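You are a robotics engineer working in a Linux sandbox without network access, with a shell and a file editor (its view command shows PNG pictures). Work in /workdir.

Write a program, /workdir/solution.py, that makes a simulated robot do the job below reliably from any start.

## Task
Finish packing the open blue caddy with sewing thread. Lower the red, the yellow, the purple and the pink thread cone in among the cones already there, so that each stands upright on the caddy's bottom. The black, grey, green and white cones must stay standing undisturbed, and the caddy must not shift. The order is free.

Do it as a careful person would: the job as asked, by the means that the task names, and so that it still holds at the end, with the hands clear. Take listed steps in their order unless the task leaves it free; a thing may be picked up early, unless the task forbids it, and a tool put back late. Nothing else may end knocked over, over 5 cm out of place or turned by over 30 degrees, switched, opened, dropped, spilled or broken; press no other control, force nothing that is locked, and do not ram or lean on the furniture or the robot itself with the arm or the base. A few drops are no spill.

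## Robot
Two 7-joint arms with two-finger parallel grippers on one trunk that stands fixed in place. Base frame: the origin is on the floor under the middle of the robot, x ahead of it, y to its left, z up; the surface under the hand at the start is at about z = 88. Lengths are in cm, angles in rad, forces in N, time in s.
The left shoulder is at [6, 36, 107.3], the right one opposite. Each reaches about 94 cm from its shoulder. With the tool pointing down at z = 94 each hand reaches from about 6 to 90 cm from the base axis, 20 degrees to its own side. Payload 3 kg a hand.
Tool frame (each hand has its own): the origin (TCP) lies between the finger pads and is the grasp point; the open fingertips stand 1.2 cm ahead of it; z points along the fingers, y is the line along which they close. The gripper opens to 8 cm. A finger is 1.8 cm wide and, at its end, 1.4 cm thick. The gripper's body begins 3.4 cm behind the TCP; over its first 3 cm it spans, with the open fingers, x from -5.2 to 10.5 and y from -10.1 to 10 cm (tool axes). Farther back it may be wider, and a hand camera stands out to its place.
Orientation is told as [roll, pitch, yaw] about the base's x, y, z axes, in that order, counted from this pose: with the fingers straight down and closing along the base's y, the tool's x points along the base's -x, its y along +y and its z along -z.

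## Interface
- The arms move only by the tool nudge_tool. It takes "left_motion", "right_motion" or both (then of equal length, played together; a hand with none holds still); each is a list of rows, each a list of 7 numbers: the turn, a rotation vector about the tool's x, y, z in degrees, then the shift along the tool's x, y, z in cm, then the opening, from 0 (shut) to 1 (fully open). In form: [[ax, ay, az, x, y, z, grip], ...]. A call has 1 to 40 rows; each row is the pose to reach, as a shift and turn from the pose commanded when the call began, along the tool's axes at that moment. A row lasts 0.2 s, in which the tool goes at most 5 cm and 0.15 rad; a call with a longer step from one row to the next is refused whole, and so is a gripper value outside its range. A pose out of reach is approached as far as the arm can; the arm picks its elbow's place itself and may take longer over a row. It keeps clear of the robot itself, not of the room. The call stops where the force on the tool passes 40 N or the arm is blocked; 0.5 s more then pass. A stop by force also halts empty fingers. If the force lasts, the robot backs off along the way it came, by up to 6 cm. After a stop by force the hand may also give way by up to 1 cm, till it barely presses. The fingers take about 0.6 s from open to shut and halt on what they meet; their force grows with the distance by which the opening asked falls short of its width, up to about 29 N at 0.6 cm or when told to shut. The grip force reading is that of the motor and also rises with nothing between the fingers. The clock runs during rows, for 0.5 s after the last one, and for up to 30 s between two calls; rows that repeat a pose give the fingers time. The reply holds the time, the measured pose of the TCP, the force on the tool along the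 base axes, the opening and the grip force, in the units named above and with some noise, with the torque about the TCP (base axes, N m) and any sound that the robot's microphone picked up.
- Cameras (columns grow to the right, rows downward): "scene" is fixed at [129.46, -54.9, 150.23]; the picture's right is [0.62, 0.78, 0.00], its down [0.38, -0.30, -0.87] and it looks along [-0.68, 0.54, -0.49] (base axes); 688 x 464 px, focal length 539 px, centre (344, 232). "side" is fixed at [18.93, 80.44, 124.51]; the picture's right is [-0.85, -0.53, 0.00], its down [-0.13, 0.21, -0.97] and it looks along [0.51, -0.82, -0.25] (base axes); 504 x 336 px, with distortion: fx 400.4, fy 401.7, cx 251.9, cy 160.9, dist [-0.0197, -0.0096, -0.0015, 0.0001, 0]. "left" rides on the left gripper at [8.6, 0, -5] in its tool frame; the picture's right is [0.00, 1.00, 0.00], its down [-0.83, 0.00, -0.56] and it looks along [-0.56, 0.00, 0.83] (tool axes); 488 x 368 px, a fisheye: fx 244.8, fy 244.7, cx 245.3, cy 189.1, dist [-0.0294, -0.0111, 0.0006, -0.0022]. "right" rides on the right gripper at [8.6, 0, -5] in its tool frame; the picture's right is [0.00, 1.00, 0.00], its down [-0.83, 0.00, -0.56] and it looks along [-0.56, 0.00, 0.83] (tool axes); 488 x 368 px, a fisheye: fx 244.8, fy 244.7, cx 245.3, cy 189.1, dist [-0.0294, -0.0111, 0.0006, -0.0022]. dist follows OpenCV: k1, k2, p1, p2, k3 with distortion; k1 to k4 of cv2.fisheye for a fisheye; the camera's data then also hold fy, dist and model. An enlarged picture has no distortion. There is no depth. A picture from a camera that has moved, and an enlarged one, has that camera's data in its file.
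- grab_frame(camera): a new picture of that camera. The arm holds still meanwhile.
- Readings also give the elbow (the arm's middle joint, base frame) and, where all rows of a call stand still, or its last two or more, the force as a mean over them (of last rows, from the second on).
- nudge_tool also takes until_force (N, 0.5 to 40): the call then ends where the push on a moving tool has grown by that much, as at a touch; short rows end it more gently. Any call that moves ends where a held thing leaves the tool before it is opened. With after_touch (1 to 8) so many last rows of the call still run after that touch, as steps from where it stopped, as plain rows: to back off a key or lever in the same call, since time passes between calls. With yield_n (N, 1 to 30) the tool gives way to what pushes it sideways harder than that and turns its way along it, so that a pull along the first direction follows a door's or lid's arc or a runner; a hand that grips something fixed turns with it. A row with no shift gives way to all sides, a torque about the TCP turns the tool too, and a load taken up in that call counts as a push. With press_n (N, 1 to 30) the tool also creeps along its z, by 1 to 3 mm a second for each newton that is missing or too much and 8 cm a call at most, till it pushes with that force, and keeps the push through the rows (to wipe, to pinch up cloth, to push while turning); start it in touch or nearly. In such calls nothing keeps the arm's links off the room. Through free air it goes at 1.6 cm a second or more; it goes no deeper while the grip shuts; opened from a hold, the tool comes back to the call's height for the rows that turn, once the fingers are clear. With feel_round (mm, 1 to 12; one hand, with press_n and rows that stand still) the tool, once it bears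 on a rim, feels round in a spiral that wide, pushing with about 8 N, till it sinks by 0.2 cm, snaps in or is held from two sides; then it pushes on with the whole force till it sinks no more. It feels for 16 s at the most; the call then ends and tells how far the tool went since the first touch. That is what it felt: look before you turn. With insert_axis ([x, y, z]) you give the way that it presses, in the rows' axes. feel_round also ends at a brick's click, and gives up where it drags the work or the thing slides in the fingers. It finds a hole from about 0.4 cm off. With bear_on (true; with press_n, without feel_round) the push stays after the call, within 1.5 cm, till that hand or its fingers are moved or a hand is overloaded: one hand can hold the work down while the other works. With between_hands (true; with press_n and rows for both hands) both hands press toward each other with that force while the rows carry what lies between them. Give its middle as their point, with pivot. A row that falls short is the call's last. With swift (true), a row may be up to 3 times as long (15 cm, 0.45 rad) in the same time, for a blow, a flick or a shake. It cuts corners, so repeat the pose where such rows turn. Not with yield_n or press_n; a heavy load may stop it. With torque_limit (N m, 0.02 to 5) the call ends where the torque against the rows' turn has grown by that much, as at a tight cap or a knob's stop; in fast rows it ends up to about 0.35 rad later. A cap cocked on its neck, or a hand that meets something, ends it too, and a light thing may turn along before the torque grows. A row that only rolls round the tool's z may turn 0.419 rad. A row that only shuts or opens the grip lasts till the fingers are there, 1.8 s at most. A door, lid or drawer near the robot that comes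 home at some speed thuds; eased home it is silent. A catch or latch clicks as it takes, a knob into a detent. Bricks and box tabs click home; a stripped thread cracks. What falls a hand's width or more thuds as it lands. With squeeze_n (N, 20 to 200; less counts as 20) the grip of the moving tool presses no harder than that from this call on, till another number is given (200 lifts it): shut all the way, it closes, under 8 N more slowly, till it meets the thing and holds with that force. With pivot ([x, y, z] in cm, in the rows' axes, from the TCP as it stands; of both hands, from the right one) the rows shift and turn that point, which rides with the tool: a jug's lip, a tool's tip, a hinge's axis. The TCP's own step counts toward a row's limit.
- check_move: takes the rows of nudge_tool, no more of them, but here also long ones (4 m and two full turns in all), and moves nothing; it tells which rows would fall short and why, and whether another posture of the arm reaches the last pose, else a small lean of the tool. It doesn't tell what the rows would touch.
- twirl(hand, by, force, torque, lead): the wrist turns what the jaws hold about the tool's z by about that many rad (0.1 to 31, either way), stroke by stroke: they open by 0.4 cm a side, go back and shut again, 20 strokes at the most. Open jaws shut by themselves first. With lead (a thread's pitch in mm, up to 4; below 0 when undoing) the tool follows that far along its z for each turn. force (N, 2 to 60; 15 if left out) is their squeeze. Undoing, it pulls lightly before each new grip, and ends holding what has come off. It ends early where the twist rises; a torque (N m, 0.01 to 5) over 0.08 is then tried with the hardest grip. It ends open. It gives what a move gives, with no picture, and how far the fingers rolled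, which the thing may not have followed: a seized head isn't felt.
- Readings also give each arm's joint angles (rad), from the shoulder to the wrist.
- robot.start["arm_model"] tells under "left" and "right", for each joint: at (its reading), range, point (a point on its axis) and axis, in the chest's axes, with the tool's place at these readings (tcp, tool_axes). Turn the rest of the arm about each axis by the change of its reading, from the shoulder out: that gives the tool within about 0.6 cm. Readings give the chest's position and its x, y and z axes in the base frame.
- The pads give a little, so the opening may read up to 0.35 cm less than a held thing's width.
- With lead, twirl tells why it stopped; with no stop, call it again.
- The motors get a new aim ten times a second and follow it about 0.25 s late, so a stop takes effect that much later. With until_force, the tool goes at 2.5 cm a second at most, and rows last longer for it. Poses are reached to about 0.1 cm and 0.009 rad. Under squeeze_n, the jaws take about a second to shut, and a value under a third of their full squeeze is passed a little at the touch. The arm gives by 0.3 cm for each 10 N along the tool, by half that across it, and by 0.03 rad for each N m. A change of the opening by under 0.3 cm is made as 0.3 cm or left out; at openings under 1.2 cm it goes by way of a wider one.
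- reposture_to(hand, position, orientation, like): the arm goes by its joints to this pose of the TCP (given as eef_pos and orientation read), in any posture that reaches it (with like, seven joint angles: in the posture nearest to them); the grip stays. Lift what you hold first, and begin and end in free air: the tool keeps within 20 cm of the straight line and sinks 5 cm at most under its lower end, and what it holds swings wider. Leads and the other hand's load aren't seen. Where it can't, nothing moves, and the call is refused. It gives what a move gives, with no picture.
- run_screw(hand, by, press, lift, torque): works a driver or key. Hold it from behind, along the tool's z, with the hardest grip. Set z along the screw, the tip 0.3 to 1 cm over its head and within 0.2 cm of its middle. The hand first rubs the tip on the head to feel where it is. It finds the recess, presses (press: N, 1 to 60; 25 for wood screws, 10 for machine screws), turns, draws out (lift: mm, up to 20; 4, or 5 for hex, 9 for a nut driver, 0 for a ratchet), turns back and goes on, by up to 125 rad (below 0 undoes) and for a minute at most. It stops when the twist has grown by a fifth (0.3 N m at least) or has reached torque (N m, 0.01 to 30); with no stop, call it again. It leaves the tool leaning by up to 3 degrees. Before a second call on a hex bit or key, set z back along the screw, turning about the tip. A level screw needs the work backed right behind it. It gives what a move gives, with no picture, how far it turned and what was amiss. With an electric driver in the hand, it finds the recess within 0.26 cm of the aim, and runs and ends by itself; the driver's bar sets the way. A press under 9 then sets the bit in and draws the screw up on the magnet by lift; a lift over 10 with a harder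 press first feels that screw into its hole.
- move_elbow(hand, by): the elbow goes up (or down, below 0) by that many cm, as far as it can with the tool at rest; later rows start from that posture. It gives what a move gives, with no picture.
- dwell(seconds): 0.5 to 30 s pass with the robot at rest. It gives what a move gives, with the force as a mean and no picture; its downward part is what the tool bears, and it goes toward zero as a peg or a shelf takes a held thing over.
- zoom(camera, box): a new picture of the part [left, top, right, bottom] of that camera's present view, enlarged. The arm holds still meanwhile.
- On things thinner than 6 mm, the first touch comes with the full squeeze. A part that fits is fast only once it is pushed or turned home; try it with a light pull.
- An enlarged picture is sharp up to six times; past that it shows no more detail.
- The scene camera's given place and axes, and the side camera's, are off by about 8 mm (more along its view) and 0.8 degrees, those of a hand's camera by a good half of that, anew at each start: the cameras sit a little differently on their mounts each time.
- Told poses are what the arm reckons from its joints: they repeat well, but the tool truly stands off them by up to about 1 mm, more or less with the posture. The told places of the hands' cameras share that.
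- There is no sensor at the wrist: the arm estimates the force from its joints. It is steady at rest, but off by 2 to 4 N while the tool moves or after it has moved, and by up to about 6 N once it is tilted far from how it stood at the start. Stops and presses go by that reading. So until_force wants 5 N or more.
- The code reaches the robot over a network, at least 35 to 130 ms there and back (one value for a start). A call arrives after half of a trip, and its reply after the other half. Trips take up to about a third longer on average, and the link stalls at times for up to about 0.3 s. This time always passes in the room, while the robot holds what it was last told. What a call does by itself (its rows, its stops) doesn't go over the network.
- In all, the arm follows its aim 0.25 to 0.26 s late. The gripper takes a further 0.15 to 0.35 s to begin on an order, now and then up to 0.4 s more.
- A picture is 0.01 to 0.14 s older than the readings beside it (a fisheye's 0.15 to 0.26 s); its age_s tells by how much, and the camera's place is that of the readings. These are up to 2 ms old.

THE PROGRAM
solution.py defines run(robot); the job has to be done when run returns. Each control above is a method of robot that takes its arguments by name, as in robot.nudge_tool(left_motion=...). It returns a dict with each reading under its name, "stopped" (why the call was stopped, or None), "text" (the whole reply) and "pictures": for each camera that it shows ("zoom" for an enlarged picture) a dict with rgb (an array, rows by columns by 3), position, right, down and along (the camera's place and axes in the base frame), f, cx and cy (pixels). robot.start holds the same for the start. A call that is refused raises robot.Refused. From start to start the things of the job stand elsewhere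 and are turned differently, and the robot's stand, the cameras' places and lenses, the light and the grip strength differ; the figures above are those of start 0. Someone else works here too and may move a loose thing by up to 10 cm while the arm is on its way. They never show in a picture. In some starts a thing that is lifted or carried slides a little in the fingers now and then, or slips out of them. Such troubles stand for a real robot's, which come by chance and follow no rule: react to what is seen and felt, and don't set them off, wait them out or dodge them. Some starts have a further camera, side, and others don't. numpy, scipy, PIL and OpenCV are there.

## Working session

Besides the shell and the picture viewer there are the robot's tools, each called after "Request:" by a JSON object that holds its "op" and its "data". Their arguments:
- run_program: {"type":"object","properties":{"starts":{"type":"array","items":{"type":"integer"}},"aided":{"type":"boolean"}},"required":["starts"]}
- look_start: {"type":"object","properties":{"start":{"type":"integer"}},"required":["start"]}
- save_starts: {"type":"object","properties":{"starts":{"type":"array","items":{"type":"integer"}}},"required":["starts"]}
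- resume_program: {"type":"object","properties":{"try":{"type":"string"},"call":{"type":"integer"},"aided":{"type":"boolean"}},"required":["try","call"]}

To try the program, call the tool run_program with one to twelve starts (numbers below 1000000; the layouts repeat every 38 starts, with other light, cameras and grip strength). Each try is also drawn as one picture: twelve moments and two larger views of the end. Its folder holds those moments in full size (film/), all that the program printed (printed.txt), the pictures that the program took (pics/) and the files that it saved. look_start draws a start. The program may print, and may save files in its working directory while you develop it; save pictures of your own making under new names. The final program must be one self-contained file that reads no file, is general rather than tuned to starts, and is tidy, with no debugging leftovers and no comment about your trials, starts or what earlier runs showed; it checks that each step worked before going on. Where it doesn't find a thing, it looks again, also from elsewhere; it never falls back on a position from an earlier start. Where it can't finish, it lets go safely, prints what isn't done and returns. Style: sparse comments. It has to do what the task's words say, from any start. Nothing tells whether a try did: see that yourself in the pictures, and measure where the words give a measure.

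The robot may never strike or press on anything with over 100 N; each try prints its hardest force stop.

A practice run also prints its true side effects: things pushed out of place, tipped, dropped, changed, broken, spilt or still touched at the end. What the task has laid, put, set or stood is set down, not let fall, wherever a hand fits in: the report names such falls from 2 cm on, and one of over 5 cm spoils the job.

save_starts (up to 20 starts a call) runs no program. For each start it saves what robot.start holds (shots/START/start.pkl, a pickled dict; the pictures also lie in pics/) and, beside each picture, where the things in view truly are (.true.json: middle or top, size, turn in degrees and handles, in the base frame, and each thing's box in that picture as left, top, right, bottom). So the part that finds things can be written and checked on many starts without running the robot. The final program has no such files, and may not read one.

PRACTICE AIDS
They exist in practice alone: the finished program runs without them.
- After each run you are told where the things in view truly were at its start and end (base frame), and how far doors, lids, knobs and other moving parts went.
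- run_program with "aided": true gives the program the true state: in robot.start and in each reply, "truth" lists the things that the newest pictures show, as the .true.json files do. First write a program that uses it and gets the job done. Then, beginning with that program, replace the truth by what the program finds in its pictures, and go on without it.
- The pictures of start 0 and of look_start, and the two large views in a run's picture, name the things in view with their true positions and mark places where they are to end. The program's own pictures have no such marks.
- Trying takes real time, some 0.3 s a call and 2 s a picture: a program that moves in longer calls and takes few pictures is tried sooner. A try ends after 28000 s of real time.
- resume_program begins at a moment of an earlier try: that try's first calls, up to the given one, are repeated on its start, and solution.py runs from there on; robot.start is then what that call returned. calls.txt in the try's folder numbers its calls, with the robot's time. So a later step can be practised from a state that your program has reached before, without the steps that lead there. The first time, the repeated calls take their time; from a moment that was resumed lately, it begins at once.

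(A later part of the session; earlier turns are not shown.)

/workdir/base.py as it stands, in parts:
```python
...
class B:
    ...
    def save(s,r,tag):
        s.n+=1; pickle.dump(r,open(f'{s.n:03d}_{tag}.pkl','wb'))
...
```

View /workdir/v/s132.png

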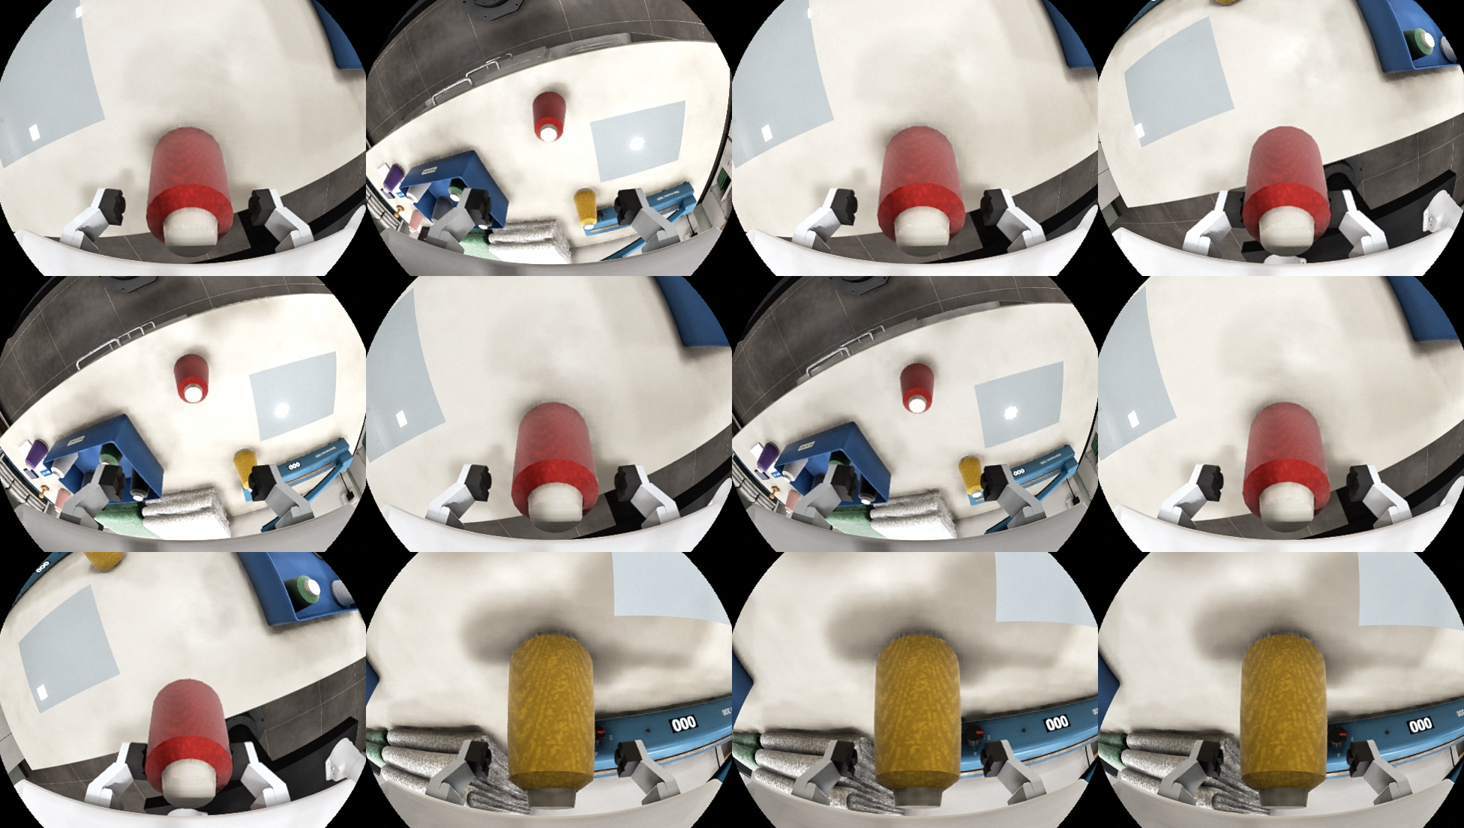

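Request:
{"op": "run_program", "data": {"starts": [138,139,140,141,142,143,144,145,146,147,148,149]}}

```text
start 138: the program ran to its end; ended at 303 s after 144 calls; force stops 0; side effects: none; picture: runs/033_start138/film.png
truly, at the start (base frame, cm): thread cone middle [53.5, 14.0, 93.7], turned 101.0 degrees; room caddy top [78.7, -7.0, 88.3], turned -90.0 degrees; thread cone middle [75.7, 13.6, 93.7], turned -39.0 degrees; thread cone middle [56.9, -33.0, 93.7], turned -125.0 degrees; thread cone middle [75.6, -31.5, 93.7], turned 152.0 degrees; thread cone middle [85.2, 3.5, 94.1], turned 180.0 degrees; thread cone middle [85.2, -17.5, 94.1], turned 180.0 degrees; thread cone middle [72.2, 3.5, 94.1], turned 180.0 degrees; thread cone middle [72.2, -17.5, 94.1], turned 180.0 degrees; film sleeve middle [75.0, 40.0, 88.0], its own corners [[85.0, 53.0, 88.0], [65.0, 53.0, 88.0], [65.0, 27.0, 88.0], [85.0, 27.0, 88.0]], 100% lying open; room caddy middle [78.7, -7.0, 93.0], turned -90.0 degrees; laundry list pad middle [68.0, -53.0, 88.4], turned -86.0 degrees
truly, at the end (base frame, cm): thread cone middle [72.8, -6.9, 94.1], turned 94.0 degrees; room caddy top [78.7, -7.0, 88.3], turned -90.0 degrees; thread cone middle [78.6, -1.2, 94.1], turned 11.0 degrees; thread cone middle [84.6, -6.9, 94.1], turned -101.0 degrees; thread cone middle [78.6, -12.5, 94.1], turned -119.0 degrees; thread cone middle [85.2, 3.5, 94.1], turned -180.0 degrees; thread cone middle [85.2, -17.5, 94.1], turned -180.0 degrees; thread cone middle [72.2, 3.5, 94.1], turned -180.0 degrees; thread cone middle [72.2, -17.5, 94.1], turned -180.0 degrees; laundry list pad middle [68.0, -53.0, 88.4], turned -86.0 degrees; film sleeve middle [75.0, 40.0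, 88.0], its own corners [[85.0, 53.0, 88.0], [65.0, 53.0, 88.0], [65.0, 27.0, 88.0], [85.0, 27.0, 88.0]], 100% lying open
truly, parts that move: bag sealer timer dial turns from -80 (shut) to 80 (open) degrees: -80 at the start, -80 to -80 on the way, -80 at the end; tickets drawer slides from 0 (shut) to 390 (open) mm: 0 at the start, 0 to 0 on the way, 0 at the end; bag sealer arm turns from 0 (shut) to 18 (open) degrees: -0 at the start, -0 to -0 on the way, -0 at the end; ticket printer power switch turns from 0 (shut) to 24 (open) degrees: -0 at the start, -0 to -0 on the way, -0 at the end
All four cones stand in the caddy.

start 139: the program ran to its end; ended at 355 s after 170 calls; force stops 0; side effects: none; picture: runs/033_start139/film.png
truly, at the start (base frame, cm): thread cone middle [58.9, 25.3, 93.7], turned -154.0 degrees; room caddy top [83.3, -2.0, 88.3], turned -90.0 degrees; thread cone middle [69.3, 25.3, 93.7], turned -29.0 degrees; thread cone middle [64.9, -27.5, 93.7], turned 72.0 degrees; thread cone middle [81.8, -23.3, 93.7], turned 48.0 degrees; thread cone middle [89.8, 8.5, 94.1], turned 180.0 degrees; thread cone middle [89.8, -12.5, 94.1], turned 180.0 degrees; thread cone middle [76.8, 8.5, 94.1], turned 180.0 degrees; thread cone middle [76.8, -12.5, 94.1], turned 180.0 degrees; laundry list pad middle [73.0, -48.0, 88.4], turned -86.0 degrees; film sleeve middle [80.0, 45.0, 88.0], its own corners [[90.0, 58.0, 88.0], [70.0, 58.0, 88.0], [70.0, 32.0, 88.0], [90.0, 32.0, 88.0]], 100% lying open; room caddy middle [83.3, -2.0, 93.0], turned -90.0 degrees
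truly, at the end (base frame, cm): thread cone middle [83.2, 3.6, 94.1], turned -151.0 degrees; room caddy top [83.3, -2.0, 88.3], turned -90.0 degrees; thread cone middle [77.5, -2.2, 94.1], turned -48.0 degrees; thread cone middle [83.4, -8.0, 94.1], turned 75.0 degrees; thread cone middle [88.8, -2.2, 94.1], turned 7.0 degrees; thread cone middle [89.8, 8.5, 94.1], turned 180.0 degrees; thread cone middle [89.8, -12.5, 94.1], turned 180.0 degrees; thread cone middle [76.8, 8.5, 94.1], turned 180.0 degrees; thread cone middle [76.8, -12.5, 94.1], turned 180.0 degrees; laundry list pad middle [73.0, -48.0, 88.4], turned -86.0 degrees
truly, parts that move: bag sealer timer dial turns from -80 (shut) to 80 (open) degrees: -80 at the start, -80 to -80 on the way, -80 at the end; tickets drawer slides from 0 (shut) to 390 (open) mm: 0 at the start, 0 to 0 on the way, 0 at the end; ticket printer power switch turns from 0 (shut) to 24 (open) degrees: -0 at the start, -0 to -0 on the way, -0 at the end; bag sealer arm turns from 0 (shut) to 18 (open) degrees: -0 at the start, -0 to -0 on the way, -0 at the end
purple: the cone slipped out; looking for it again
All four cones stand in the caddy.

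start 140: the program ran to its end; ended at 364 s after 181 calls; force stops 0; side effects: none; picture: runs/033_start140/film.png
truly, at the start (base frame, cm): thread cone middle [55.4, 44.9, 93.7], turned -37.0 degrees; room caddy top [67.1, -2.0, 88.3], turned -90.0 degrees; thread cone middle [67.9, 21.5, 93.7], turned 79.0 degrees; thread cone middle [61.5, -28.1, 93.7], turned -47.0 degrees; thread cone middle [71.4, -33.3, 93.7], turned -128.0 degrees; thread cone middle [73.6, 8.5, 94.1], turned 180.0 degrees; thread cone middle [73.6, -12.5, 94.1], turned 180.0 degrees; thread cone middle [60.6, 8.5, 94.1], turned 180.0 degrees; thread cone middle [60.6, -12.5, 94.1], turned 180.0 degrees; film sleeve middle [75.0, 45.0, 88.0], its own corners [[85.0, 58.0, 88.0], [65.0, 58.0, 88.0], [65.0, 32.0, 88.0], [85.0, 32.0, 88.0]], 100% lying open; room caddy middle [67.1, -2.0, 93.0], turned -90.0 degrees; bag sealer timer dial middle [96.8, 30.0, 91.2], turned to -80.0 degrees (shut -80.0, open 80.0); laundry list pad middle [68.0, -48.0, 88.4], turned -86.0 degrees; bag sealer arm middle [102.0, 40.7, 103.9], turned to -0.0 degrees (shut 0.0, open 18.0)
truly, at the end (base frame, cm): thread cone middle [67.0, 3.8, 94.1], turned -59.0 degrees; room caddy top [67.1, -2.0, 88.3], turned -90.0 degrees; thread cone middle [61.2, -1.8, 94.1], turned 68.0 degrees; thread cone middle [67.2, -7.8, 94.1], turned 4.0 degrees; thread cone middle [72.9, -1.8, 94.1], turned -104.0 degrees; thread cone middle [73.6, 8.5, 94.1], turned 180.0 degrees; thread cone middle [73.6, -12.5, 94.1], turned 180.0 degrees; thread cone middle [60.6, 8.5, 94.1], turned 180.0 degrees; thread cone middle [60.6, -12.5, 94.1], turned 180.0 degrees; laundry list pad middle [68.0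, -48.0, 88.4], turned -86.0 degrees; film sleeve middle [75.0, 45.0, 88.0], its own corners [[85.0, 58.0, 88.0], [65.0, 58.0, 88.0], [65.0, 32.0, 88.0], [85.0, 32.0, 88.0]], 100% lying open
truly, parts that move: bag sealer timer dial turns from -80 (shut) to 80 (open) degrees: -80 at the start, -80 to -80 on the way, -80 at the end; bag sealer arm turns from 0 (shut) to 18 (open) degrees: -0 at the start, -0 to -0 on the way, -0 at the end; tickets drawer slides from 0 (shut) to 390 (open) mm: 0 at the start, 0 to 0 on the way, 0 at the end; ticket printer print key slides from 0 (shut) to 3 (open) mm: -0 at the start, -0 to -0 on the way, -0 at the end; ticket printer power switch turns from 0 (shut) to 24 (open) degrees: -0 at the start, -0 to -0 on the way, -0 at the end
purple: the cone slipped out; looking for it again
purple: the cone is not where it was; looking for it again
All four cones stand in the caddy.

start 141: the program ran to its end; ended at 354 s after 175 calls; force stops 0; side effects: none; picture: runs/033_start141/film.png
truly, at the start (base frame, cm): thread cone middle [94.2, 32.7, 93.7], turned -117.0 degrees; room caddy top [83.0, -2.0, 88.3], turned -90.0 degrees; thread cone middle [84.0, 21.1, 93.7], turned -92.0 degrees; thread cone middle [59.2, -20.7, 93.7], turned 58.0 degrees; thread cone middle [83.3, -32.8, 93.7], turned -64.0 degrees; thread cone middle [89.5, 8.5, 94.1], turned 180.0 degrees; thread cone middle [89.5, -12.5, 94.1], turned 180.0 degrees; thread cone middle [76.5, 8.5, 94.1], turned 180.0 degrees; thread cone middle [76.5, -12.5, 94.1], turned 180.0 degrees; room caddy middle [83.0, -2.0, 93.0], turned -90.0 degrees; film sleeve middle [80.0, 45.0, 88.0], its own corners [[90.0, 58.0, 88.0], [70.0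, 58.0, 88.0], [70.0, 32.0, 88.0], [90.0, 32.0, 88.0]], 100% lying open; laundry list pad middle [73.0, -48.0, 88.4], turned -86.0 degrees
truly, at the end (base frame, cm): thread cone middle [77.1, -2.1, 94.1], turned -143.0 degrees; room caddy top [83.0, -2.0, 88.3], turned -90.0 degrees; thread cone middle [83.0, 3.5, 94.1], turned -84.0 degrees; thread cone middle [88.7, -2.4, 94.1], turned 45.0 degrees; thread cone middle [82.8, -7.9, 94.1], turned -54.0 degrees; thread cone middle [89.5, 8.5, 94.1], turned 180.0 degrees; thread cone middle [89.5, -12.5, 94.1], turned 180.0 degrees; thread cone middle [76.5, 8.5, 94.1], turned 180.0 degrees; thread cone middle [76.5, -12.5, 94.1], turned 180.0 degrees; laundry list pad middle [73.0, -48.0, 88.4], turned -86.0 degrees
truly, parts that move: bag sealer timer dial turns from -80 (shut) to 80 (open) degrees: -80 at the start, -80 to -80 on the way, -80 at the end; tickets drawer slides from 0 (shut) to 390 (open) mm: 0 at the start, 0 to 0 on the way, 0 at the end; bag sealer arm turns from 0 (shut) to 18 (open) degrees: -0 at the start, -0 to -0 on the way, -0 at the end; ticket printer power switch turns from 0 (shut) to 24 (open) degrees: -0 at the start, -0 to -0 on the way, -0 at the end; ticket printer print key slides from 0 (shut) to 3 (open) mm: -0 at the start, -0 to -0 on the way, -0 at the end
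red: the cone slipped out; looking for it again
All four cones stand in the caddy.

start 142: the program ran to its end; ended at 330 s after 154 calls; force stops 0; side effects: none; picture: runs/033_start142/film.png
truly, at the start (base frame, cm): thread cone middle [74.8, 26.0, 93.7], turned -44.0 degrees; room caddy top [81.8, 3.0, 88.3], turned -90.0 degrees; thread cone middle [85.9, 30.6, 93.7], turned -84.0 degrees; thread cone middle [86.3, -24.4, 93.7], turned -130.0 degrees; thread cone middle [98.3, -39.1, 93.7], turned 178.0 degrees; thread cone middle [88.3, 13.5, 94.1], turned 180.0 degrees; thread cone middle [88.3, -7.5, 94.1], turned 180.0 degrees; thread cone middle [75.3, 13.5, 94.1], turned 180.0 degrees; thread cone middle [75.3, -7.5, 94.1], turned 180.0 degrees; laundry list pad middle [68.0, -43.0, 88.4], turned -86.0 degrees
truly, at the end (base frame, cm): thread cone middle [87.4, 3.1, 94.1], turned -28.0 degrees; room caddy top [81.8, 3.0, 88.3], turned -90.0 degrees; thread cone middle [81.8, 8.8, 94.1], turned -85.0 degrees; thread cone middle [81.9, -2.6, 94.1], turned -146.0 degrees; thread cone middle [75.7, 2.8, 94.1], turned 179.0 degrees; thread cone middle [88.3, 13.5, 94.1], turned 180.0 degrees; thread cone middle [88.3, -7.5, 94.1], turned 180.0 degrees; thread cone middle [75.3, 13.5, 94.1], turned 180.0 degrees; thread cone middle [75.3, -7.5, 94.1], turned 180.0 degrees; laundry list pad middle [68.0, -43.0, 88.4], turned -86.0 degrees; film sleeve middle [75.0, 50.0, 88.0], its own corners [[85.0, 63.0, 88.0], [65.0, 63.0, 88.0], [65.0, 37.0, 88.0], [85.0, 37.0, 88.0]], 100% lying open
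truly, parts that move: bag sealer timer dial turns from -80 (shut) to 80 (open) degrees: -80 at the start, -80 to -80 on the way, -80 at the end; bag sealer arm turns from 0 (shut) to 18 (open) degrees: -0 at the start, -0 to -0 on the way, -0 at the end; ticket printer print key slides from 0 (shut) to 3 (open) mm: -0 at the start, -0 to -0 on the way, -0 at the end; ticket printer power switch turns from 0 (shut) to 24 (open) degrees: -0 at the start, -0 to -0 on the way, -0 at the end; ticket printer lid turns from 0 (shut) to 95 (open) degrees: -0 at the start, -0 to -0 on the way, -0 at the end
All four cones stand in the caddy.

start 143: the program ran to its end; ended at 389 s after 186 calls; force stops 0; side effects: none; picture: runs/033_start143/film.png
truly, at the start (base frame, cm): thread cone middle [55.9, 16.0, 93.7], turned -141.0 degrees; room caddy top [75.0, -13.9, 88.3], turned -90.0 degrees; thread cone middle [75.8, 23.7, 93.7], turned -5.0 degrees; thread cone middle [73.4, -40.8, 93.7], turned 107.0 degrees; thread cone middle [89.5, -49.3, 93.7], turned -156.0 degrees; thread cone middle [81.5, -3.4, 94.1], turned 180.0 degrees; thread cone middle [81.5, -24.4, 94.1], turned -180.0 degrees; thread cone middle [68.5, -3.4, 94.1], turned 180.0 degrees; thread cone middle [68.5, -24.4, 94.1], turned 180.0 degrees; laundry list pad middle [68.0, -53.0, 88.4], turned -86.0 degrees; room caddy middle [75.0, -13.9, 93.0], turned -90.0 degrees
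truly, at the end (base frame, cm): thread cone middle [75.0, -8.2, 94.1], turned -122.0 degrees; room caddy top [75.0, -13.9, 88.3], turned -90.0 degrees; thread cone middle [69.1, -14.0, 94.1], turned -24.0 degrees; thread cone middle [80.6, -13.8, 94.1], turned 83.0 degrees; thread cone middle [75.2, -19.6, 94.1], turned -139.0 degrees; thread cone middle [81.5, -3.4, 94.1], turned 180.0 degrees; thread cone middle [81.5, -24.4, 94.1], turned 180.0 degrees; thread cone middle [68.5, -3.4, 94.1], turned 180.0 degrees; thread cone middle [68.5, -24.4, 94.1], turned 180.0 degrees; laundry list pad middle [68.0, -53.0, 88.4], turned -86.0 degrees; film sleeve middle [75.0, 40.0, 88.0], its own corners [[85.0, 53.0, 88.0], [65.0, 53.0, 88.0], [65.0, 27.0, 88.0], [85.0, 27.0, 88.0]], 100% lying open
truly, parts that move: tickets drawer slides from 0 (shut) to 390 (open) mm: 0 at the start, 0 to 0 on the way, 0 at the end; bag sealer timer dial turns from -80 (shut) to 80 (open) degrees: -80 at the start, -80 to -80 on the way, -80 at the end; bag sealer arm turns from 0 (shut) to 18 (open) degrees: -0 at the start, -0 to -0 on the way, -0 at the end; ticket printer power switch turns from 0 (shut) to 24 (open) degrees: -0 at the start, -0 to -0 on the way, -0 at the end; ticket printer print key slides from 0 (shut) to 3 (open) mm: -0 at the start, -0 to -0 on the way, -0 at the end; ticket printer lid turns from 0 (shut) to 95 (open) degrees: -0 at the start, -0 to -0 on the way, -0 at the end
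pink: the cone slipped out; looking for it again
pink: the cone slipped out; looking for it again
All four cones stand in the caddy.

start 144: the program ran to its end; ended at 313 s after 151 calls; force stops 0; side effects: none; picture: runs/033_start144/film.png
truly, at the start (base frame, cm): thread cone middle [60.2, 21.1, 93.7], turned 28.0 degrees; room caddy top [81.2, -2.0, 88.3], turned -90.0 degrees; thread cone middle [76.3, 27.1, 93.7], turned 129.0 degrees; thread cone middle [83.6, -36.9, 93.7], turned -112.0 degrees; thread cone middle [84.5, -49.5, 93.7], turned -54.0 degrees; thread cone middle [87.7, 8.5, 94.1], turned 180.0 degrees; thread cone middle [87.7, -12.5, 94.1], turned -180.0 degrees; thread cone middle [74.7, 8.5, 94.1], turned -180.0 degrees; thread cone middle [74.7, -12.5, 94.1], turned -180.0 degrees; laundry list pad middle [68.0, -48.0, 88.4], turned -86.0 degrees; room caddy middle [81.2, -2.0, 93.0], turned -90.0 degrees; film sleeve middle [75.0, 45.0, 88.0], its own corners [[85.0, 58.0, 88.0], [65.0, 58.0, 88.0], [65.0, 32.0, 88.0], [85.0, 32.0, 88.0]], 100% lying open; bag sealer timer dial middle [96.8, 30.0, 91.2], turned to -80.0 degrees (shut -80.0, open 80.0); ink pad middle [74.0, -66.0, 88.6], turned -90.0 degrees; bag sealer arm middle [102.0, 40.7, 103.9], turned to -0.0 degrees (shut 0.0, open 18.0)
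truly, at the end (base frame, cm): thread cone middle [81.2, 3.8, 94.1], turned 41.0 degrees; room caddy top [81.2, -2.0, 88.3], turned -90.0 degrees; thread cone middle [75.4, -1.6, 94.1], turned 108.0 degrees; thread cone middle [87.1, -2.1, 94.1], turned -108.0 degrees; thread cone middle [81.1, -7.6, 94.1], turned -34.0 degrees; thread cone middle [87.7, 8.5, 94.1], turned -180.0 degrees; thread cone middle [87.7, -12.5, 94.1], turned -180.0 degrees; thread cone middle [74.7, 8.5, 94.1], turned -180.0 degrees; thread cone middle [74.7, -12.5, 94.1], turned -180.0 degrees; laundry list pad middle [68.0, -48.0, 88.4], turned -86.0 degrees; film sleeve middle [75.0, 45.0, 88.0], its own corners [[85.0, 58.0, 88.0], [65.0, 58.0, 88.0], [65.0, 32.0, 88.0], [85.0, 32.0, 88.0]], 100% lying open
truly, parts that move: bag sealer timer dial turns from -80 (shut) to 80 (open) degrees: -80 at the start, -80 to -80 on the way, -80 at the end; bag sealer arm turns from 0 (shut) to 18 (open) degrees: -0 at the start, -0 to -0 on the way, -0 at the end; ticket printer power switch turns from 0 (shut) to 24 (open) degrees: -0 at the start, -0 to -0 on the way, -0 at the end; ticket printer lid turns from 0 (shut) to 95 (open) degrees: -0 at the start, -0 to -0 on the way, -0 at the end; ticket printer print key slides from 0 (shut) to 3 (open) mm: -0 at the start, -0 to -0 on the way, -0 at the end; tickets drawer slides from 0 (shut) to 390 (open) mm: 0 at the start, 0 to 0 on the way, 0 at the end
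All four cones stand in the caddy.

start 145: the program ran to its end; ended at 304 s after 152 calls; force stops 0; side effects: none; picture: runs/033_start145/film.png
truly, at the start (base frame, cm): thread cone middle [62.5, 7.6, 93.7], turned -26.0 degrees; room caddy top [84.9, -2.0, 88.3], turned -90.0 degrees; thread cone middle [94.5, 35.4, 93.7], turned 104.0 degrees; thread cone middle [65.8, -8.1, 93.7], turned -107.0 degrees; thread cone middle [85.7, -29.7, 93.7], turned 113.0 degrees; thread cone middle [91.4, 8.5, 94.1], turned 180.0 degrees; thread cone middle [91.4, -12.5, 94.1], turned 180.0 degrees; thread cone middle [78.4, 8.5, 94.1], turned 180.0 degrees; thread cone middle [78.4, -12.5, 94.1], turned 180.0 degrees; laundry list pad middle [73.0, -48.0, 88.4], turned -86.0 degrees; film sleeve middle [80.0, 45.0, 88.0], its own corners [[90.0, 58.0, 88.0], [70.0, 58.0, 88.0], [70.0, 32.0, 88.0], [90.0, 32.0, 88.0]], 100% lying open; room caddy middle [84.9, -2.0, 93.0], turned -90.0 degrees
truly, at the end (base frame, cm): thread cone middle [85.0, 3.7, 94.1], turned -1.0 degrees; room caddy top [84.9, -2.0, 88.3], turned -90.0 degrees; thread cone middle [79.3, -2.3, 94.1], turned 75.0 degrees; thread cone middle [90.1, -2.7, 94.1], turned -133.0 degrees; thread cone middle [84.8, -8.1, 94.1], turned 117.0 degrees; thread cone middle [91.4, 8.5, 94.1], turned 180.0 degrees; thread cone middle [91.4, -12.5, 94.1], turned 180.0 degrees; thread cone middle [78.4, 8.5, 94.1], turned 180.0 degrees; thread cone middle [78.4, -12.5, 94.1], turned 180.0 degrees; laundry list pad middle [73.0, -48.0, 88.4], turned -86.0 degrees
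truly, parts that move: bag sealer timer dial turns from -80 (shut) to 80 (open) degrees: -80 at the start, -80 to -80 on the way, -80 at the end; tickets drawer slides from 0 (shut) to 390 (open) mm: 0 at the start, 0 to 0 on the way, 0 at the end; ticket printer power switch turns from 0 (shut) to 24 (open) degrees: -0 at the start, -0 to -0 on the way, -0 at the end; ticket printer print key slides from 0 (shut) to 3 (open) mm: -0 at the start, -0 to -0 on the way, -0 at the end; bag sealer arm turns from 0 (shut) to 18 (open) degrees: -0 at the start, -0 to -0 on the way, -0 at the end
All four cones stand in the caddy.

start 146: the program ran to its end; ended at 369 s after 151 calls; force stops 0; side effects: none; picture: runs/033_start146/film.png
truly, at the start (base frame, cm): thread cone middle [61.2, 8.4, 93.7], turned -62.0 degrees; thread cone middle [92.1, 25.6, 93.7], turned 164.0 degrees; thread cone middle [74.5, -30.5, 93.7], turned -127.0 degrees; thread cone middle [93.1, -26.7, 93.7], turned 107.0 degrees; thread cone middle [96.6, 8.5, 94.1], turned 180.0 degrees; thread cone middle [96.6, -12.5, 94.1], turned -180.0 degrees; thread cone middle [83.6, 8.5, 94.1], turned 180.0 degrees; thread cone middle [83.6, -12.5, 94.1], turned 180.0 degrees; laundry list pad middle [73.0, -48.0, 88.4], turned -86.0 degrees; film sleeve middle [80.0, 45.0, 88.0], its own corners [[90.0, 58.0, 88.0], [70.0, 58.0, 88.0], [70.0, 32.0, 88.0], [90.0, 32.0, 88.0]], 100% lying open; room caddy middle [90.1, -2.0, 93.0], turned -90.0 degrees
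truly, at the end (base frame, cm): thread cone middle [90.1, 5.1, 94.1], turned -25.0 degrees; room caddy top [90.1, -2.0, 88.3], turned -90.0 degrees; thread cone middle [83.7, 1.6, 94.1], turned 126.0 degrees; thread cone middle [83.6, -5.4, 94.1], turned -106.0 degrees; thread cone middle [90.4, -8.2, 94.1], turned 88.0 degrees; thread cone middle [96.6, 8.5, 94.1], turned 180.0 degrees; thread cone middle [96.6, -12.5, 94.1], turned 180.0 degrees; thread cone middle [83.6, 8.5, 94.1], turned 180.0 degrees; thread cone middle [83.6, -12.5, 94.1], turned 180.0 degrees; laundry list pad middle [73.0, -48.0, 88.4], turned -86.0 degrees
truly, parts that move: bag sealer timer dial turns from -80 (shut) to 80 (open) degrees: -80 at the start, -80 to -80 on the way, -80 at the end; bag sealer arm turns from 0 (shut) to 18 (open) degrees: -0 at the start, -0 to -0 on the way, -0 at the end; tickets drawer slides from 0 (shut) to 390 (open) mm: 0 at the start, 0 to 0 on the way, 0 at the end; ticket printer print key slides from 0 (shut) to 3 (open) mm: -0 at the start, -0 to -0 on the way, -0 at the end; ticket printer power switch turns from 0 (shut) to 24 (open) degrees: -0 at the start, -0 to -0 on the way, -0 at the end; ticket printer lid turns from 0 (shut) to 95 (open) degrees: -0 at the start, -0 to -0 on the way, -0 at the end
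yellow: the cone is not where it was; looking for it again
All four cones stand in the caddy.

start 147: the program ran to its end; ended at 306 s after 141 calls; force stops 0; side effects: none; picture: runs/033_start147/film.png
truly, at the start (base frame, cm): thread cone middle [54.4, 11.9, 93.7], turned -143.0 degrees; room caddy top [75.0, -6.1, 88.3], turned -90.0 degrees; thread cone middle [91.7, 31.1, 93.7], turned 84.0 degrees; thread cone middle [80.2, -32.6, 93.7], turned -178.0 degrees; thread cone middle [89.0, -46.9, 93.7], turned 21.0 degrees; thread cone middle [81.5, 4.4, 94.1], turned 180.0 degrees; thread cone middle [81.5, -16.6, 94.1], turned 180.0 degrees; thread cone middle [68.5, 4.4, 94.1], turned 180.0 degrees; thread cone middle [68.5, -16.6, 94.1], turned 180.0 degrees; laundry list pad middle [68.0, -48.0, 88.4], turned -86.0 degrees; room caddy middle [75.0, -6.1, 93.0], turned -90.0 degrees; film sleeve middle [75.0, 45.0, 88.0], its own corners [[85.0, 58.0, 88.0], [65.0, 58.0, 88.0], [65.0, 32.0, 88.0], [85.0, 32.0, 88.0]], 100% lying open; ink pad middle [74.0, -66.0, 88.6], turned -90.0 degrees; bag sealer timer dial middle [96.8, 30.0, 91.2], turned to -80.0 degrees (shut -80.0, open 80.0)
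truly, at the end (base frame, cm): thread cone middle [74.8, -0.4, 94.1], turned -129.0 degrees; room caddy top [75.0, -6.1, 88.3], turned -90.0 degrees; thread cone middle [68.8, -6.0, 94.1], turned 53.0 degrees; thread cone middle [74.8, -11.7, 94.1], turned -86.0 degrees; thread cone middle [80.8, -6.1, 94.1], turned 61.0 degrees; thread cone middle [81.5, 4.4, 94.1], turned 180.0 degrees; thread cone middle [81.5, -16.6, 94.1], turned 180.0 degrees; thread cone middle [68.5, 4.4, 94.1], turned 180.0 degrees; thread cone middle [68.5, -16.6, 94.1], turned 180.0 degrees; laundry list pad middle [68.0, -48.0, 88.4], turned -86.0 degrees; film sleeve middle [75.0, 45.0, 88.0], its own corners [[85.0, 58.0, 88.0], [65.0, 58.0, 88.0], [65.0, 32.0, 88.0], [85.0, 32.0, 88.0]], 100% lying open
truly, parts that move: bag sealer timer dial turns from -80 (shut) to 80 (open) degrees: -80 at the start, -80 to -80 on the way, -80 at the end; ticket printer print key slides from 0 (shut) to 3 (open) mm: -0 at the start, -0 to -0 on the way, -0 at the end; ticket printer power switch turns from 0 (shut) to 24 (open) degrees: -0 at the start, -0 to -0 on the way, -0 at the end; ticket printer lid turns from 0 (shut) to 95 (open) degrees: -0 at the start, -0 to -0 on the way, -0 at the end; tickets drawer slides from 0 (shut) to 390 (open) mm: 0 at the start, 0 to 0 on the way, 0 at the end; bag sealer arm turns from 0 (shut) to 18 (open) degrees: -0 at the start, -0 to -0 on the way, -0 at the end
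All four cones stand in the caddy.

start 148: the program ran to its end; ended at 342 s after 163 calls; force stops 0; side effects: none; picture: runs/033_start148/film.png
truly, at the start (base frame, cm): thread cone middle [54.9, 24.1, 93.7], turned 17.0 degrees; room caddy top [67.4, -2.0, 88.3], turned -90.0 degrees; thread cone middle [89.1, 40.3, 93.7], turned 96.0 degrees; thread cone middle [63.6, -35.5, 93.7], turned -37.0 degrees; thread cone middle [90.0, -18.9, 93.7], turned -143.0 degrees; thread cone middle [73.9, 8.5, 94.1], turned 180.0 degrees; thread cone middle [73.9, -12.5, 94.1], turned 180.0 degrees; thread cone middle [60.9, 8.5, 94.1], turned 180.0 degrees; thread cone middle [60.9, -12.5, 94.1], turned 180.0 degrees; room caddy middle [67.4, -2.0, 93.0], turned -90.0 degrees; film sleeve middle [75.0, 45.0, 88.0], its own corners [[85.0, 58.0, 88.0], [65.0, 58.0, 88.0], [65.0, 32.0, 88.0], [85.0, 32.0, 88.0]], 100% lying open; laundry list pad middle [68.0, -48.0, 88.4], turned -86.0 degrees
truly, at the end (base frame, cm): thread cone middle [67.1, 3.5, 94.1], turned 51.0 degrees; room caddy top [67.4, -2.0, 88.3], turned -90.0 degrees; thread cone middle [61.1, -2.4, 94.1], turned 68.0 degrees; thread cone middle [67.6, -7.7, 94.1], turned 47.0 degrees; thread cone middle [73.8, -2.0, 94.1], turned -108.0 degrees; thread cone middle [73.9, 8.5, 94.1], turned 180.0 degrees; thread cone middle [73.9, -12.5, 94.1], turned 180.0 degrees; thread cone middle [60.9, 8.5, 94.1], turned 180.0 degrees; thread cone middle [60.9, -12.5, 94.1], turned 180.0 degrees; laundry list pad middle [68.0, -48.0, 88.4], turned -86.0 degrees; film sleeve middle [75.0, 45.0, 88.0], its own corners [[85.0, 58.0, 88.0], [65.0, 58.0, 88.0], [65.0, 32.0, 88.0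], [85.0, 32.0, 88.0]], 100% lying open
truly, parts that move: tickets drawer slides from 0 (shut) to 390 (open) mm: 0 at the start, 0 to 0 on the way, 0 at the end; bag sealer timer dial turns from -80 (shut) to 80 (open) degrees: -80 at the start, -80 to -80 on the way, -80 at the end; ticket printer power switch turns from 0 (shut) to 24 (open) degrees: -0 at the start, -0 to -0 on the way, -0 at the end; bag sealer arm turns from 0 (shut) to 18 (open) degrees: -0 at the start, -0 to -0 on the way, -0 at the end
red: the cone is not where it was; looking for it again
yellow: the cone is not where it was; looking for it again
All four cones stand in the caddy.

start 149: the program ran to its end; ended at 619 s after 282 calls; force stops 0; side effects: none; picture: runs/033_start149/film.png
truly, at the start (base frame, cm): thread cone middle [59.4, 23.6, 93.7], turned 75.0 degrees; room caddy top [84.4, -2.0, 88.3], turned -90.0 degrees; thread cone middle [90.8, 33.5, 93.7], turned 48.0 degrees; thread cone middle [61.3, -9.4, 93.7], turned 48.0 degrees; thread cone middle [89.9, -43.6, 93.7], turned -43.0 degrees; thread cone middle [90.9, 8.5, 94.1], turned 180.0 degrees; thread cone middle [90.9, -12.5, 94.1], turned -180.0 degrees; thread cone middle [77.9, 8.5, 94.1], turned 180.0 degrees; thread cone middle [77.9, -12.5, 94.1], turned 180.0 degrees; laundry list pad middle [68.0, -48.0, 88.4], turned -86.0 degrees; room caddy middle [84.4, -2.0, 93.0], turned -90.0 degrees
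truly, at the end (base frame, cm): thread cone middle [84.4, 3.9, 94.1], turned 98.0 degrees; room caddy top [84.4, -1.9, 88.3], turned -90.0 degrees; thread cone middle [79.5, -3.4, 94.1], turned 22.0 degrees; thread cone middle [89.7, -2.3, 94.1], turned 24.0 degrees; thread cone middle [85.5, -24.6, 90.7], turned 16.0 degrees; thread cone middle [90.9, 8.5, 94.1], turned 180.0 degrees; thread cone middle [90.9, -12.5, 94.1], turned 180.0 degrees; thread cone middle [77.9, 8.5, 94.1], turned 180.0 degrees; thread cone middle [77.9, -12.5, 94.1], turned 180.0 degrees; laundry list pad middle [68.0, -48.0, 88.4], turned -86.0 degrees; film sleeve middle [75.0, 45.0, 88.0], its own corners [[85.0, 58.0, 88.0], [65.0, 58.0, 88.0], [65.0, 32.0, 88.0], [85.0, 32.0, 88.0]], 100% lying open
truly, parts that move: bag sealer timer dial turns from -80 (shut) to 80 (open) degrees: -80 at the start, -80 to -80 on the way, -80 at the end; bag sealer arm turns from 0 (shut) to 18 (open) degrees: -0 at the start, -0 to -0 on the way, -0 at the end; tickets drawer slides from 0 (shut) to 390 (open) mm: 0 at the start, 0 to 0 on the way, 0 at the end; ticket printer print key slides from 0 (shut) to 3 (open) mm: -0 at the start, -0 to -0 on the way, -0 at the end; ticket printer power switch turns from 0 (shut) to 24 (open) degrees: -0 at the start, -0 to -0 on the way, -0 at the end; ticket printer lid turns from 0 (shut) to 95 (open) degrees: -0 at the start, -0 to -0 on the way, -0 at the end
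red: the cone slipped out; looking for it again
red: the cone slipped out; looking for it again
pink: the cone slipped out; looking for it again
pink: the cone slipped out; looking for it again
pink: the cone slipped out; looking for it again
pink: the cone is not where it was; looking for it again
pink: the cone is not where it was; looking for it again
pink: the cone is not where it was; looking for it again
pink: the cone is not where it was; looking for it again
pink: the cone is not where it was; looking for it again
Not packed: pink
```

View /workdir/runs/033_start149/film.png

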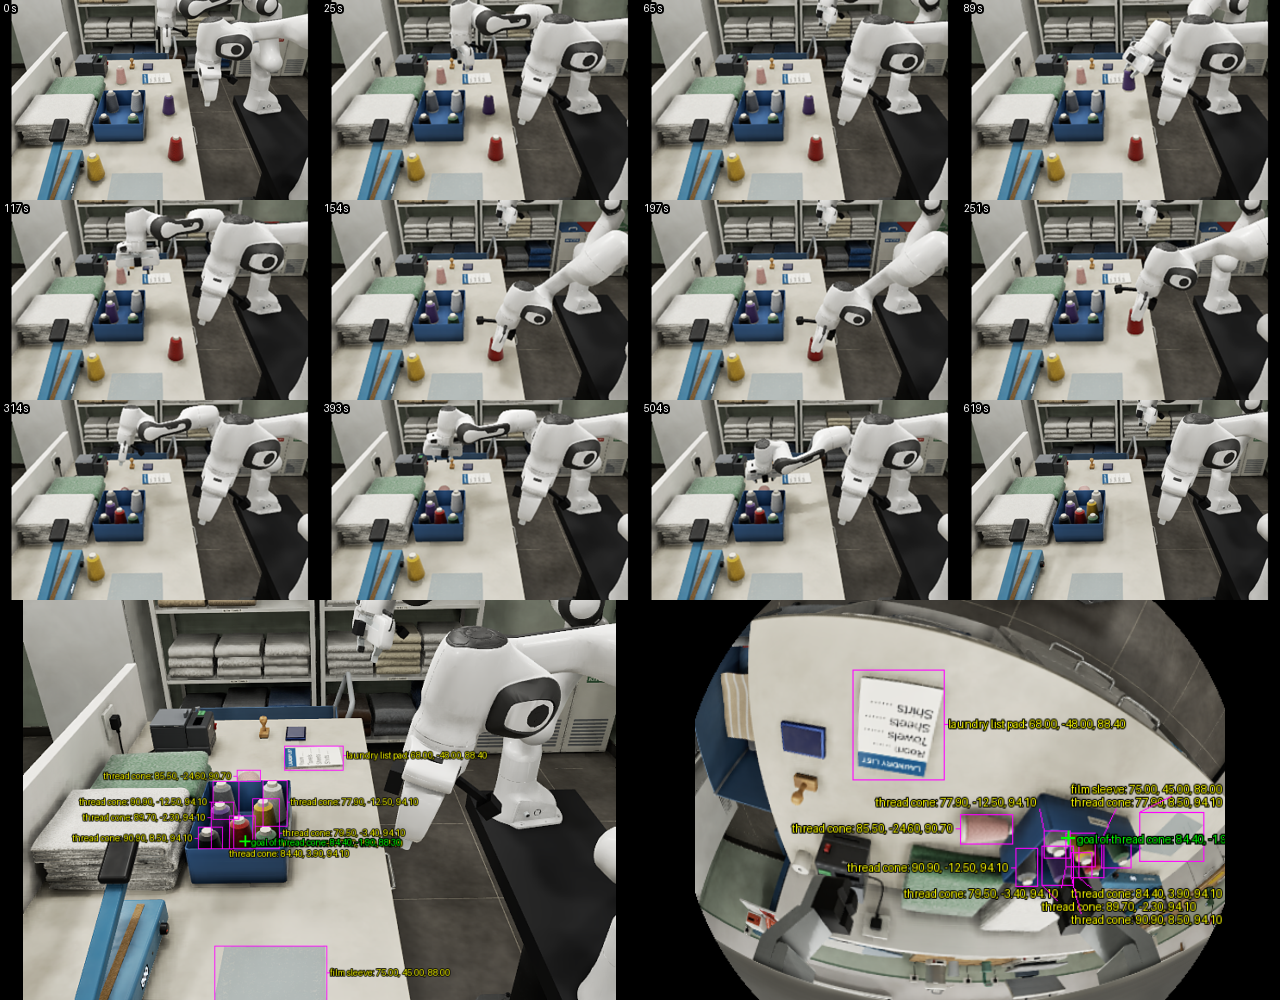

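```bash
cd /workdir && awk '{printf "%s:%s:%s  ", $1,$2,substr($4,1,5)} END{print ""}' runs/033_start149/calls.txt | fold -w 200; ls runs/033_start149/pics | grep png | tr '\n' ' '
```

```text
1:2.6:nudge  2:5.3:nudge  3:5.4:grab_  4:5.6:grab_  5:7.0:nudge  6:10.8:nudge  7:14.8:nudge  8:14.9:grab_  9:16.7:nudge  10:16.9:grab_  11:20.8:nudge  12:20.9:grab_  13:24.8:nudge  14:24.9:grab_  15:2
8.6:nudge  16:29.5:move_  17:30.5:move_  18:31.4:move_  19:32.3:nudge  20:36.1:nudge  21:40.0:nudge  22:40.1:grab_  23:44.0:nudge  24:44.1:grab_  25:48.0:nudge  26:48.2:grab_  27:65.4:nudge  28:66.4:m
ove_  29:67.3:move_  30:68.3:move_  31:71.7:nudge  32:71.9:check  33:76.0:nudge  34:76.1:grab_  35:78.1:nudge  36:78.2:grab_  37:80.1:nudge  38:80.3:grab_  39:82.2:nudge  40:82.4:grab_  41:83.9:nudge 
 42:85.8:nudge  43:89.1:nudge  44:89.2:grab_  45:90.7:nudge  46:94.4:nudge  47:94.5:grab_  48:96.3:nudge  49:102.2:nudge  50:105.0:nudge  51:106.2:nudge  52:107.3:nudge  53:108.4:nudge  54:111.6:nudge
  55:112.9:nudge  56:117.1:nudge  57:121.4:nudge  58:121.5:grab_  59:128.8:nudge  60:132.7:nudge  61:136.5:nudge  62:140.4:nudge  63:140.5:check  64:145.4:nudge  65:145.6:grab_  66:147.2:nudge  67:147
.4:grab_  68:149.0:nudge  69:149.2:grab_  70:150.8:nudge  71:151.0:grab_  72:152.5:nudge  73:154.5:nudge  74:157.2:nudge  75:158.4:nudge  76:160.5:dwell  77:162.0:nudge  78:163.3:nudge  79:167.1:nudge
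  80:171.0:nudge  81:171.1:grab_  82:175.1:nudge  83:178.9:nudge  84:179.1:grab_  85:186.8:nudge  86:187.0:check  87:191.9:nudge  88:192.1:grab_  89:193.7:nudge  90:193.9:grab_  91:195.5:nudge  92:195
.7:grab_  93:197.3:nudge  94:197.5:grab_  95:199.0:nudge  96:200.8:nudge  97:202.7:nudge  98:204.4:nudge  99:206.5:dwell  100:208.4:nudge  101:209.6:nudge  102:213.5:nudge  103:217.3:nudge  104:217.4:
grab_  105:221.4:nudge  106:225.2:nudge  107:225.4:grab_  108:231.7:nudge  109:231.9:check  110:236.8:nudge  111:236.9:grab_  112:238.6:nudge  113:238.8:grab_  114:240.4:nudge  115:240.5:grab_  116:24
2.2:nudge  117:242.3:grab_  118:243.8:nudge  119:245.6:nudge  120:248.9:nudge  121:249.0:grab_  122:250.5:nudge  123:254.4:nudge  124:254.5:grab_  125:256.4:nudge  126:262.4:nudge  127:265.4:nudge  12
8:266.7:nudge  129:268.1:nudge  130:269.2:nudge  131:272.4:nudge  132:273.7:nudge  133:275.6:nudge  134:275.7:grab_  135:281.6:nudge  136:285.5:nudge  137:289.2:nudge  138:289.3:check  139:294.4:nudge
  140:294.5:grab_  141:296.2:nudge  142:296.3:grab_  143:298.0:nudge  144:298.1:grab_  145:299.8:nudge  146:299.9:grab_  147:301.4:nudge  148:303.1:nudge  149:306.4:nudge  150:306.5:grab_  151:307.9:n
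udge  152:310.2:nudge  153:311.7:nudge  154:313.8:dwell  155:315.1:nudge  156:316.9:nudge  157:317.1:grab_  158:321.9:nudge  159:322.0:grab_  160:327.3:nudge  161:327.4:grab_  162:327.9:check  163:328
.8:nudge  164:332.6:nudge  165:339.1:nudge  166:339.3:grab_  167:342.8:nudge  168:345.0:nudge  169:346.5:nudge  170:347.9:nudge  171:350.1:dwell  172:352.6:nudge  173:353.8:nudge  174:358.1:nudge  175
:358.2:grab_  176:363.5:nudge  177:367.6:nudge  178:367.8:grab_  179:368.3:check  180:369.1:nudge  181:373.0:nudge  182:379.4:nudge  183:379.6:grab_  184:383.4:nudge  185:385.4:nudge  186:387.2:nudge 
 187:388.7:nudge  188:390.8:dwell  189:393.4:nudge  190:394.6:nudge  191:398.9:nudge  192:399.0:grab_  193:404.2:nudge  194:408.3:nudge  195:408.4:grab_  196:408.9:check  197:409.8:nudge  198:413.6:nu
dge  199:420.2:nudge  200:420.4:grab_  201:422.9:nudge  202:426.9:nudge  203:427.1:grab_  204:432.0:nudge  205:436.1:nudge  206:436.2:grab_  207:436.8:check  208:437.6:nudge  209:441.5:nudge  210:448.
1:nudge  211:448.2:grab_  212:450.8:nudge  213:454.8:nudge  214:455.0:grab_  215:459.9:nudge  216:464.1:nudge  217:464.3:grab_  218:464.8:check  219:465.6:nudge  220:469.5:nudge  221:476.1:nudge  222:
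476.2:grab_  223:478.8:nudge  224:482.9:nudge  225:483.1:grab_  226:488.0:nudge  227:492.1:nudge  228:492.2:grab_  229:492.7:check  230:493.5:nudge  231:497.4:nudge  232:504.0:nudge  233:504.1:grab_  
234:506.7:nudge  235:510.9:nudge  236:511.1:grab_  237:516.1:nudge  238:520.1:nudge  239:520.3:grab_  240:520.8:check  241:521.7:nudge  242:525.6:nudge  243:532.2:nudge  244:532.4:grab_  245:534.9:nud
ge  246:539.0:nudge  247:539.1:grab_  248:544.3:nudge  249:548.4:nudge  250:548.5:grab_  251:553.6:nudge  252:557.4:nudge  253:561.1:nudge  254:561.2:check  255:566.2:nudge  256:566.4:grab_  257:568.0
:nudge  258:568.2:grab_  259:569.8:nudge  260:570.1:grab_  261:571.7:nudge  262:571.9:grab_  263:573.4:nudge  264:575.3:nudge  265:578.7:nudge  266:578.8:grab_  267:580.3:nudge  268:584.8:nudge  269:5
84.9:grab_  270:586.4:nudge  271:592.5:nudge  272:595.6:nudge  273:596.8:nudge  274:597.9:nudge  275:598.9:nudge  276:602.2:nudge  277:603.4:nudge  278:607.3:nudge  279:611.1:nudge  280:611.2:grab_  2
81:615.4:nudge  282:619.2:nudge  
000_left.png 000_right.png 000_scene.png 000_side.png 004_left.png 005_right.png 010_right.png 013_right.png 015_right.png 018_right.png 028_left.png 031_left.png 033_left.png 043_right.png 046_right.png 048_right.png 050_right.png 056_right.png 060_right.png 074_right.png 084_left.png 086_left.png 088_left.png 090_left.png 102_left.png 106_left.png 111_left.png 113_left.png 115_left.png 118_left.png 129_left.png 133_left.png 138_left.png 140_left.png 142_left.png 144_left.png 148_left.png 152_left.png 163_left.png 170_right.png 172_right.png 175_right.png 177_right.png 181_right.png 189_right.png 191_right.png 193_right.png 199_right.png 209_right.png 212_right.png 218_right.png 228_right.png 231_right.png 237_right.png 240_right.png 243_right.png 249_right.png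 252_right.png 255_right.png 261_right.png 264_right.png 267_right.png 273_right.png 276_right.png 279_right.png 285_right.png 288_right.png 291_right.png 298_left.png 300_left.png 302_left.png 304_left.png 308_left.png 311_left.png 323_left.png 
```

```bash
cd /workdir && python - <<'E'
from PIL import Image, ImageDraw
ids=['181_right','189_right','191_right','193_right','199_right','209_right','212_right','218_right','228_right','231_right','237_right','240_right']
W=Image.new('RGB',(488*4,368*3))
for i,n in enumerate(ids):
    im=Image.open(f'runs/033_start149/pics/{n}.png').convert('RGB'); ImageDraw.Draw(im).text((5,5),n,fill=(255,255,0))
    W.paste(im,(488*(i%4),368*(i//4)))
W.save('v/s149.png')
E
cat runs/033_start149/pics/237_right.json
```

```text
{"position": [86.58, -33.05, 106.54], "right": [-0.9772, -0.2124, 0.002], "down": [-0.2094, 0.9645, 0.1606], "along": [-0.036, 0.1565, -0.987], "f": 244.8, "cx": 245.3, "cy": 189.1, "fy": 244.7, "dist": [-0.0294, -0.0111, 0.0006, -0.0022], "model": "fisheye", "age_s": 0.243}
```

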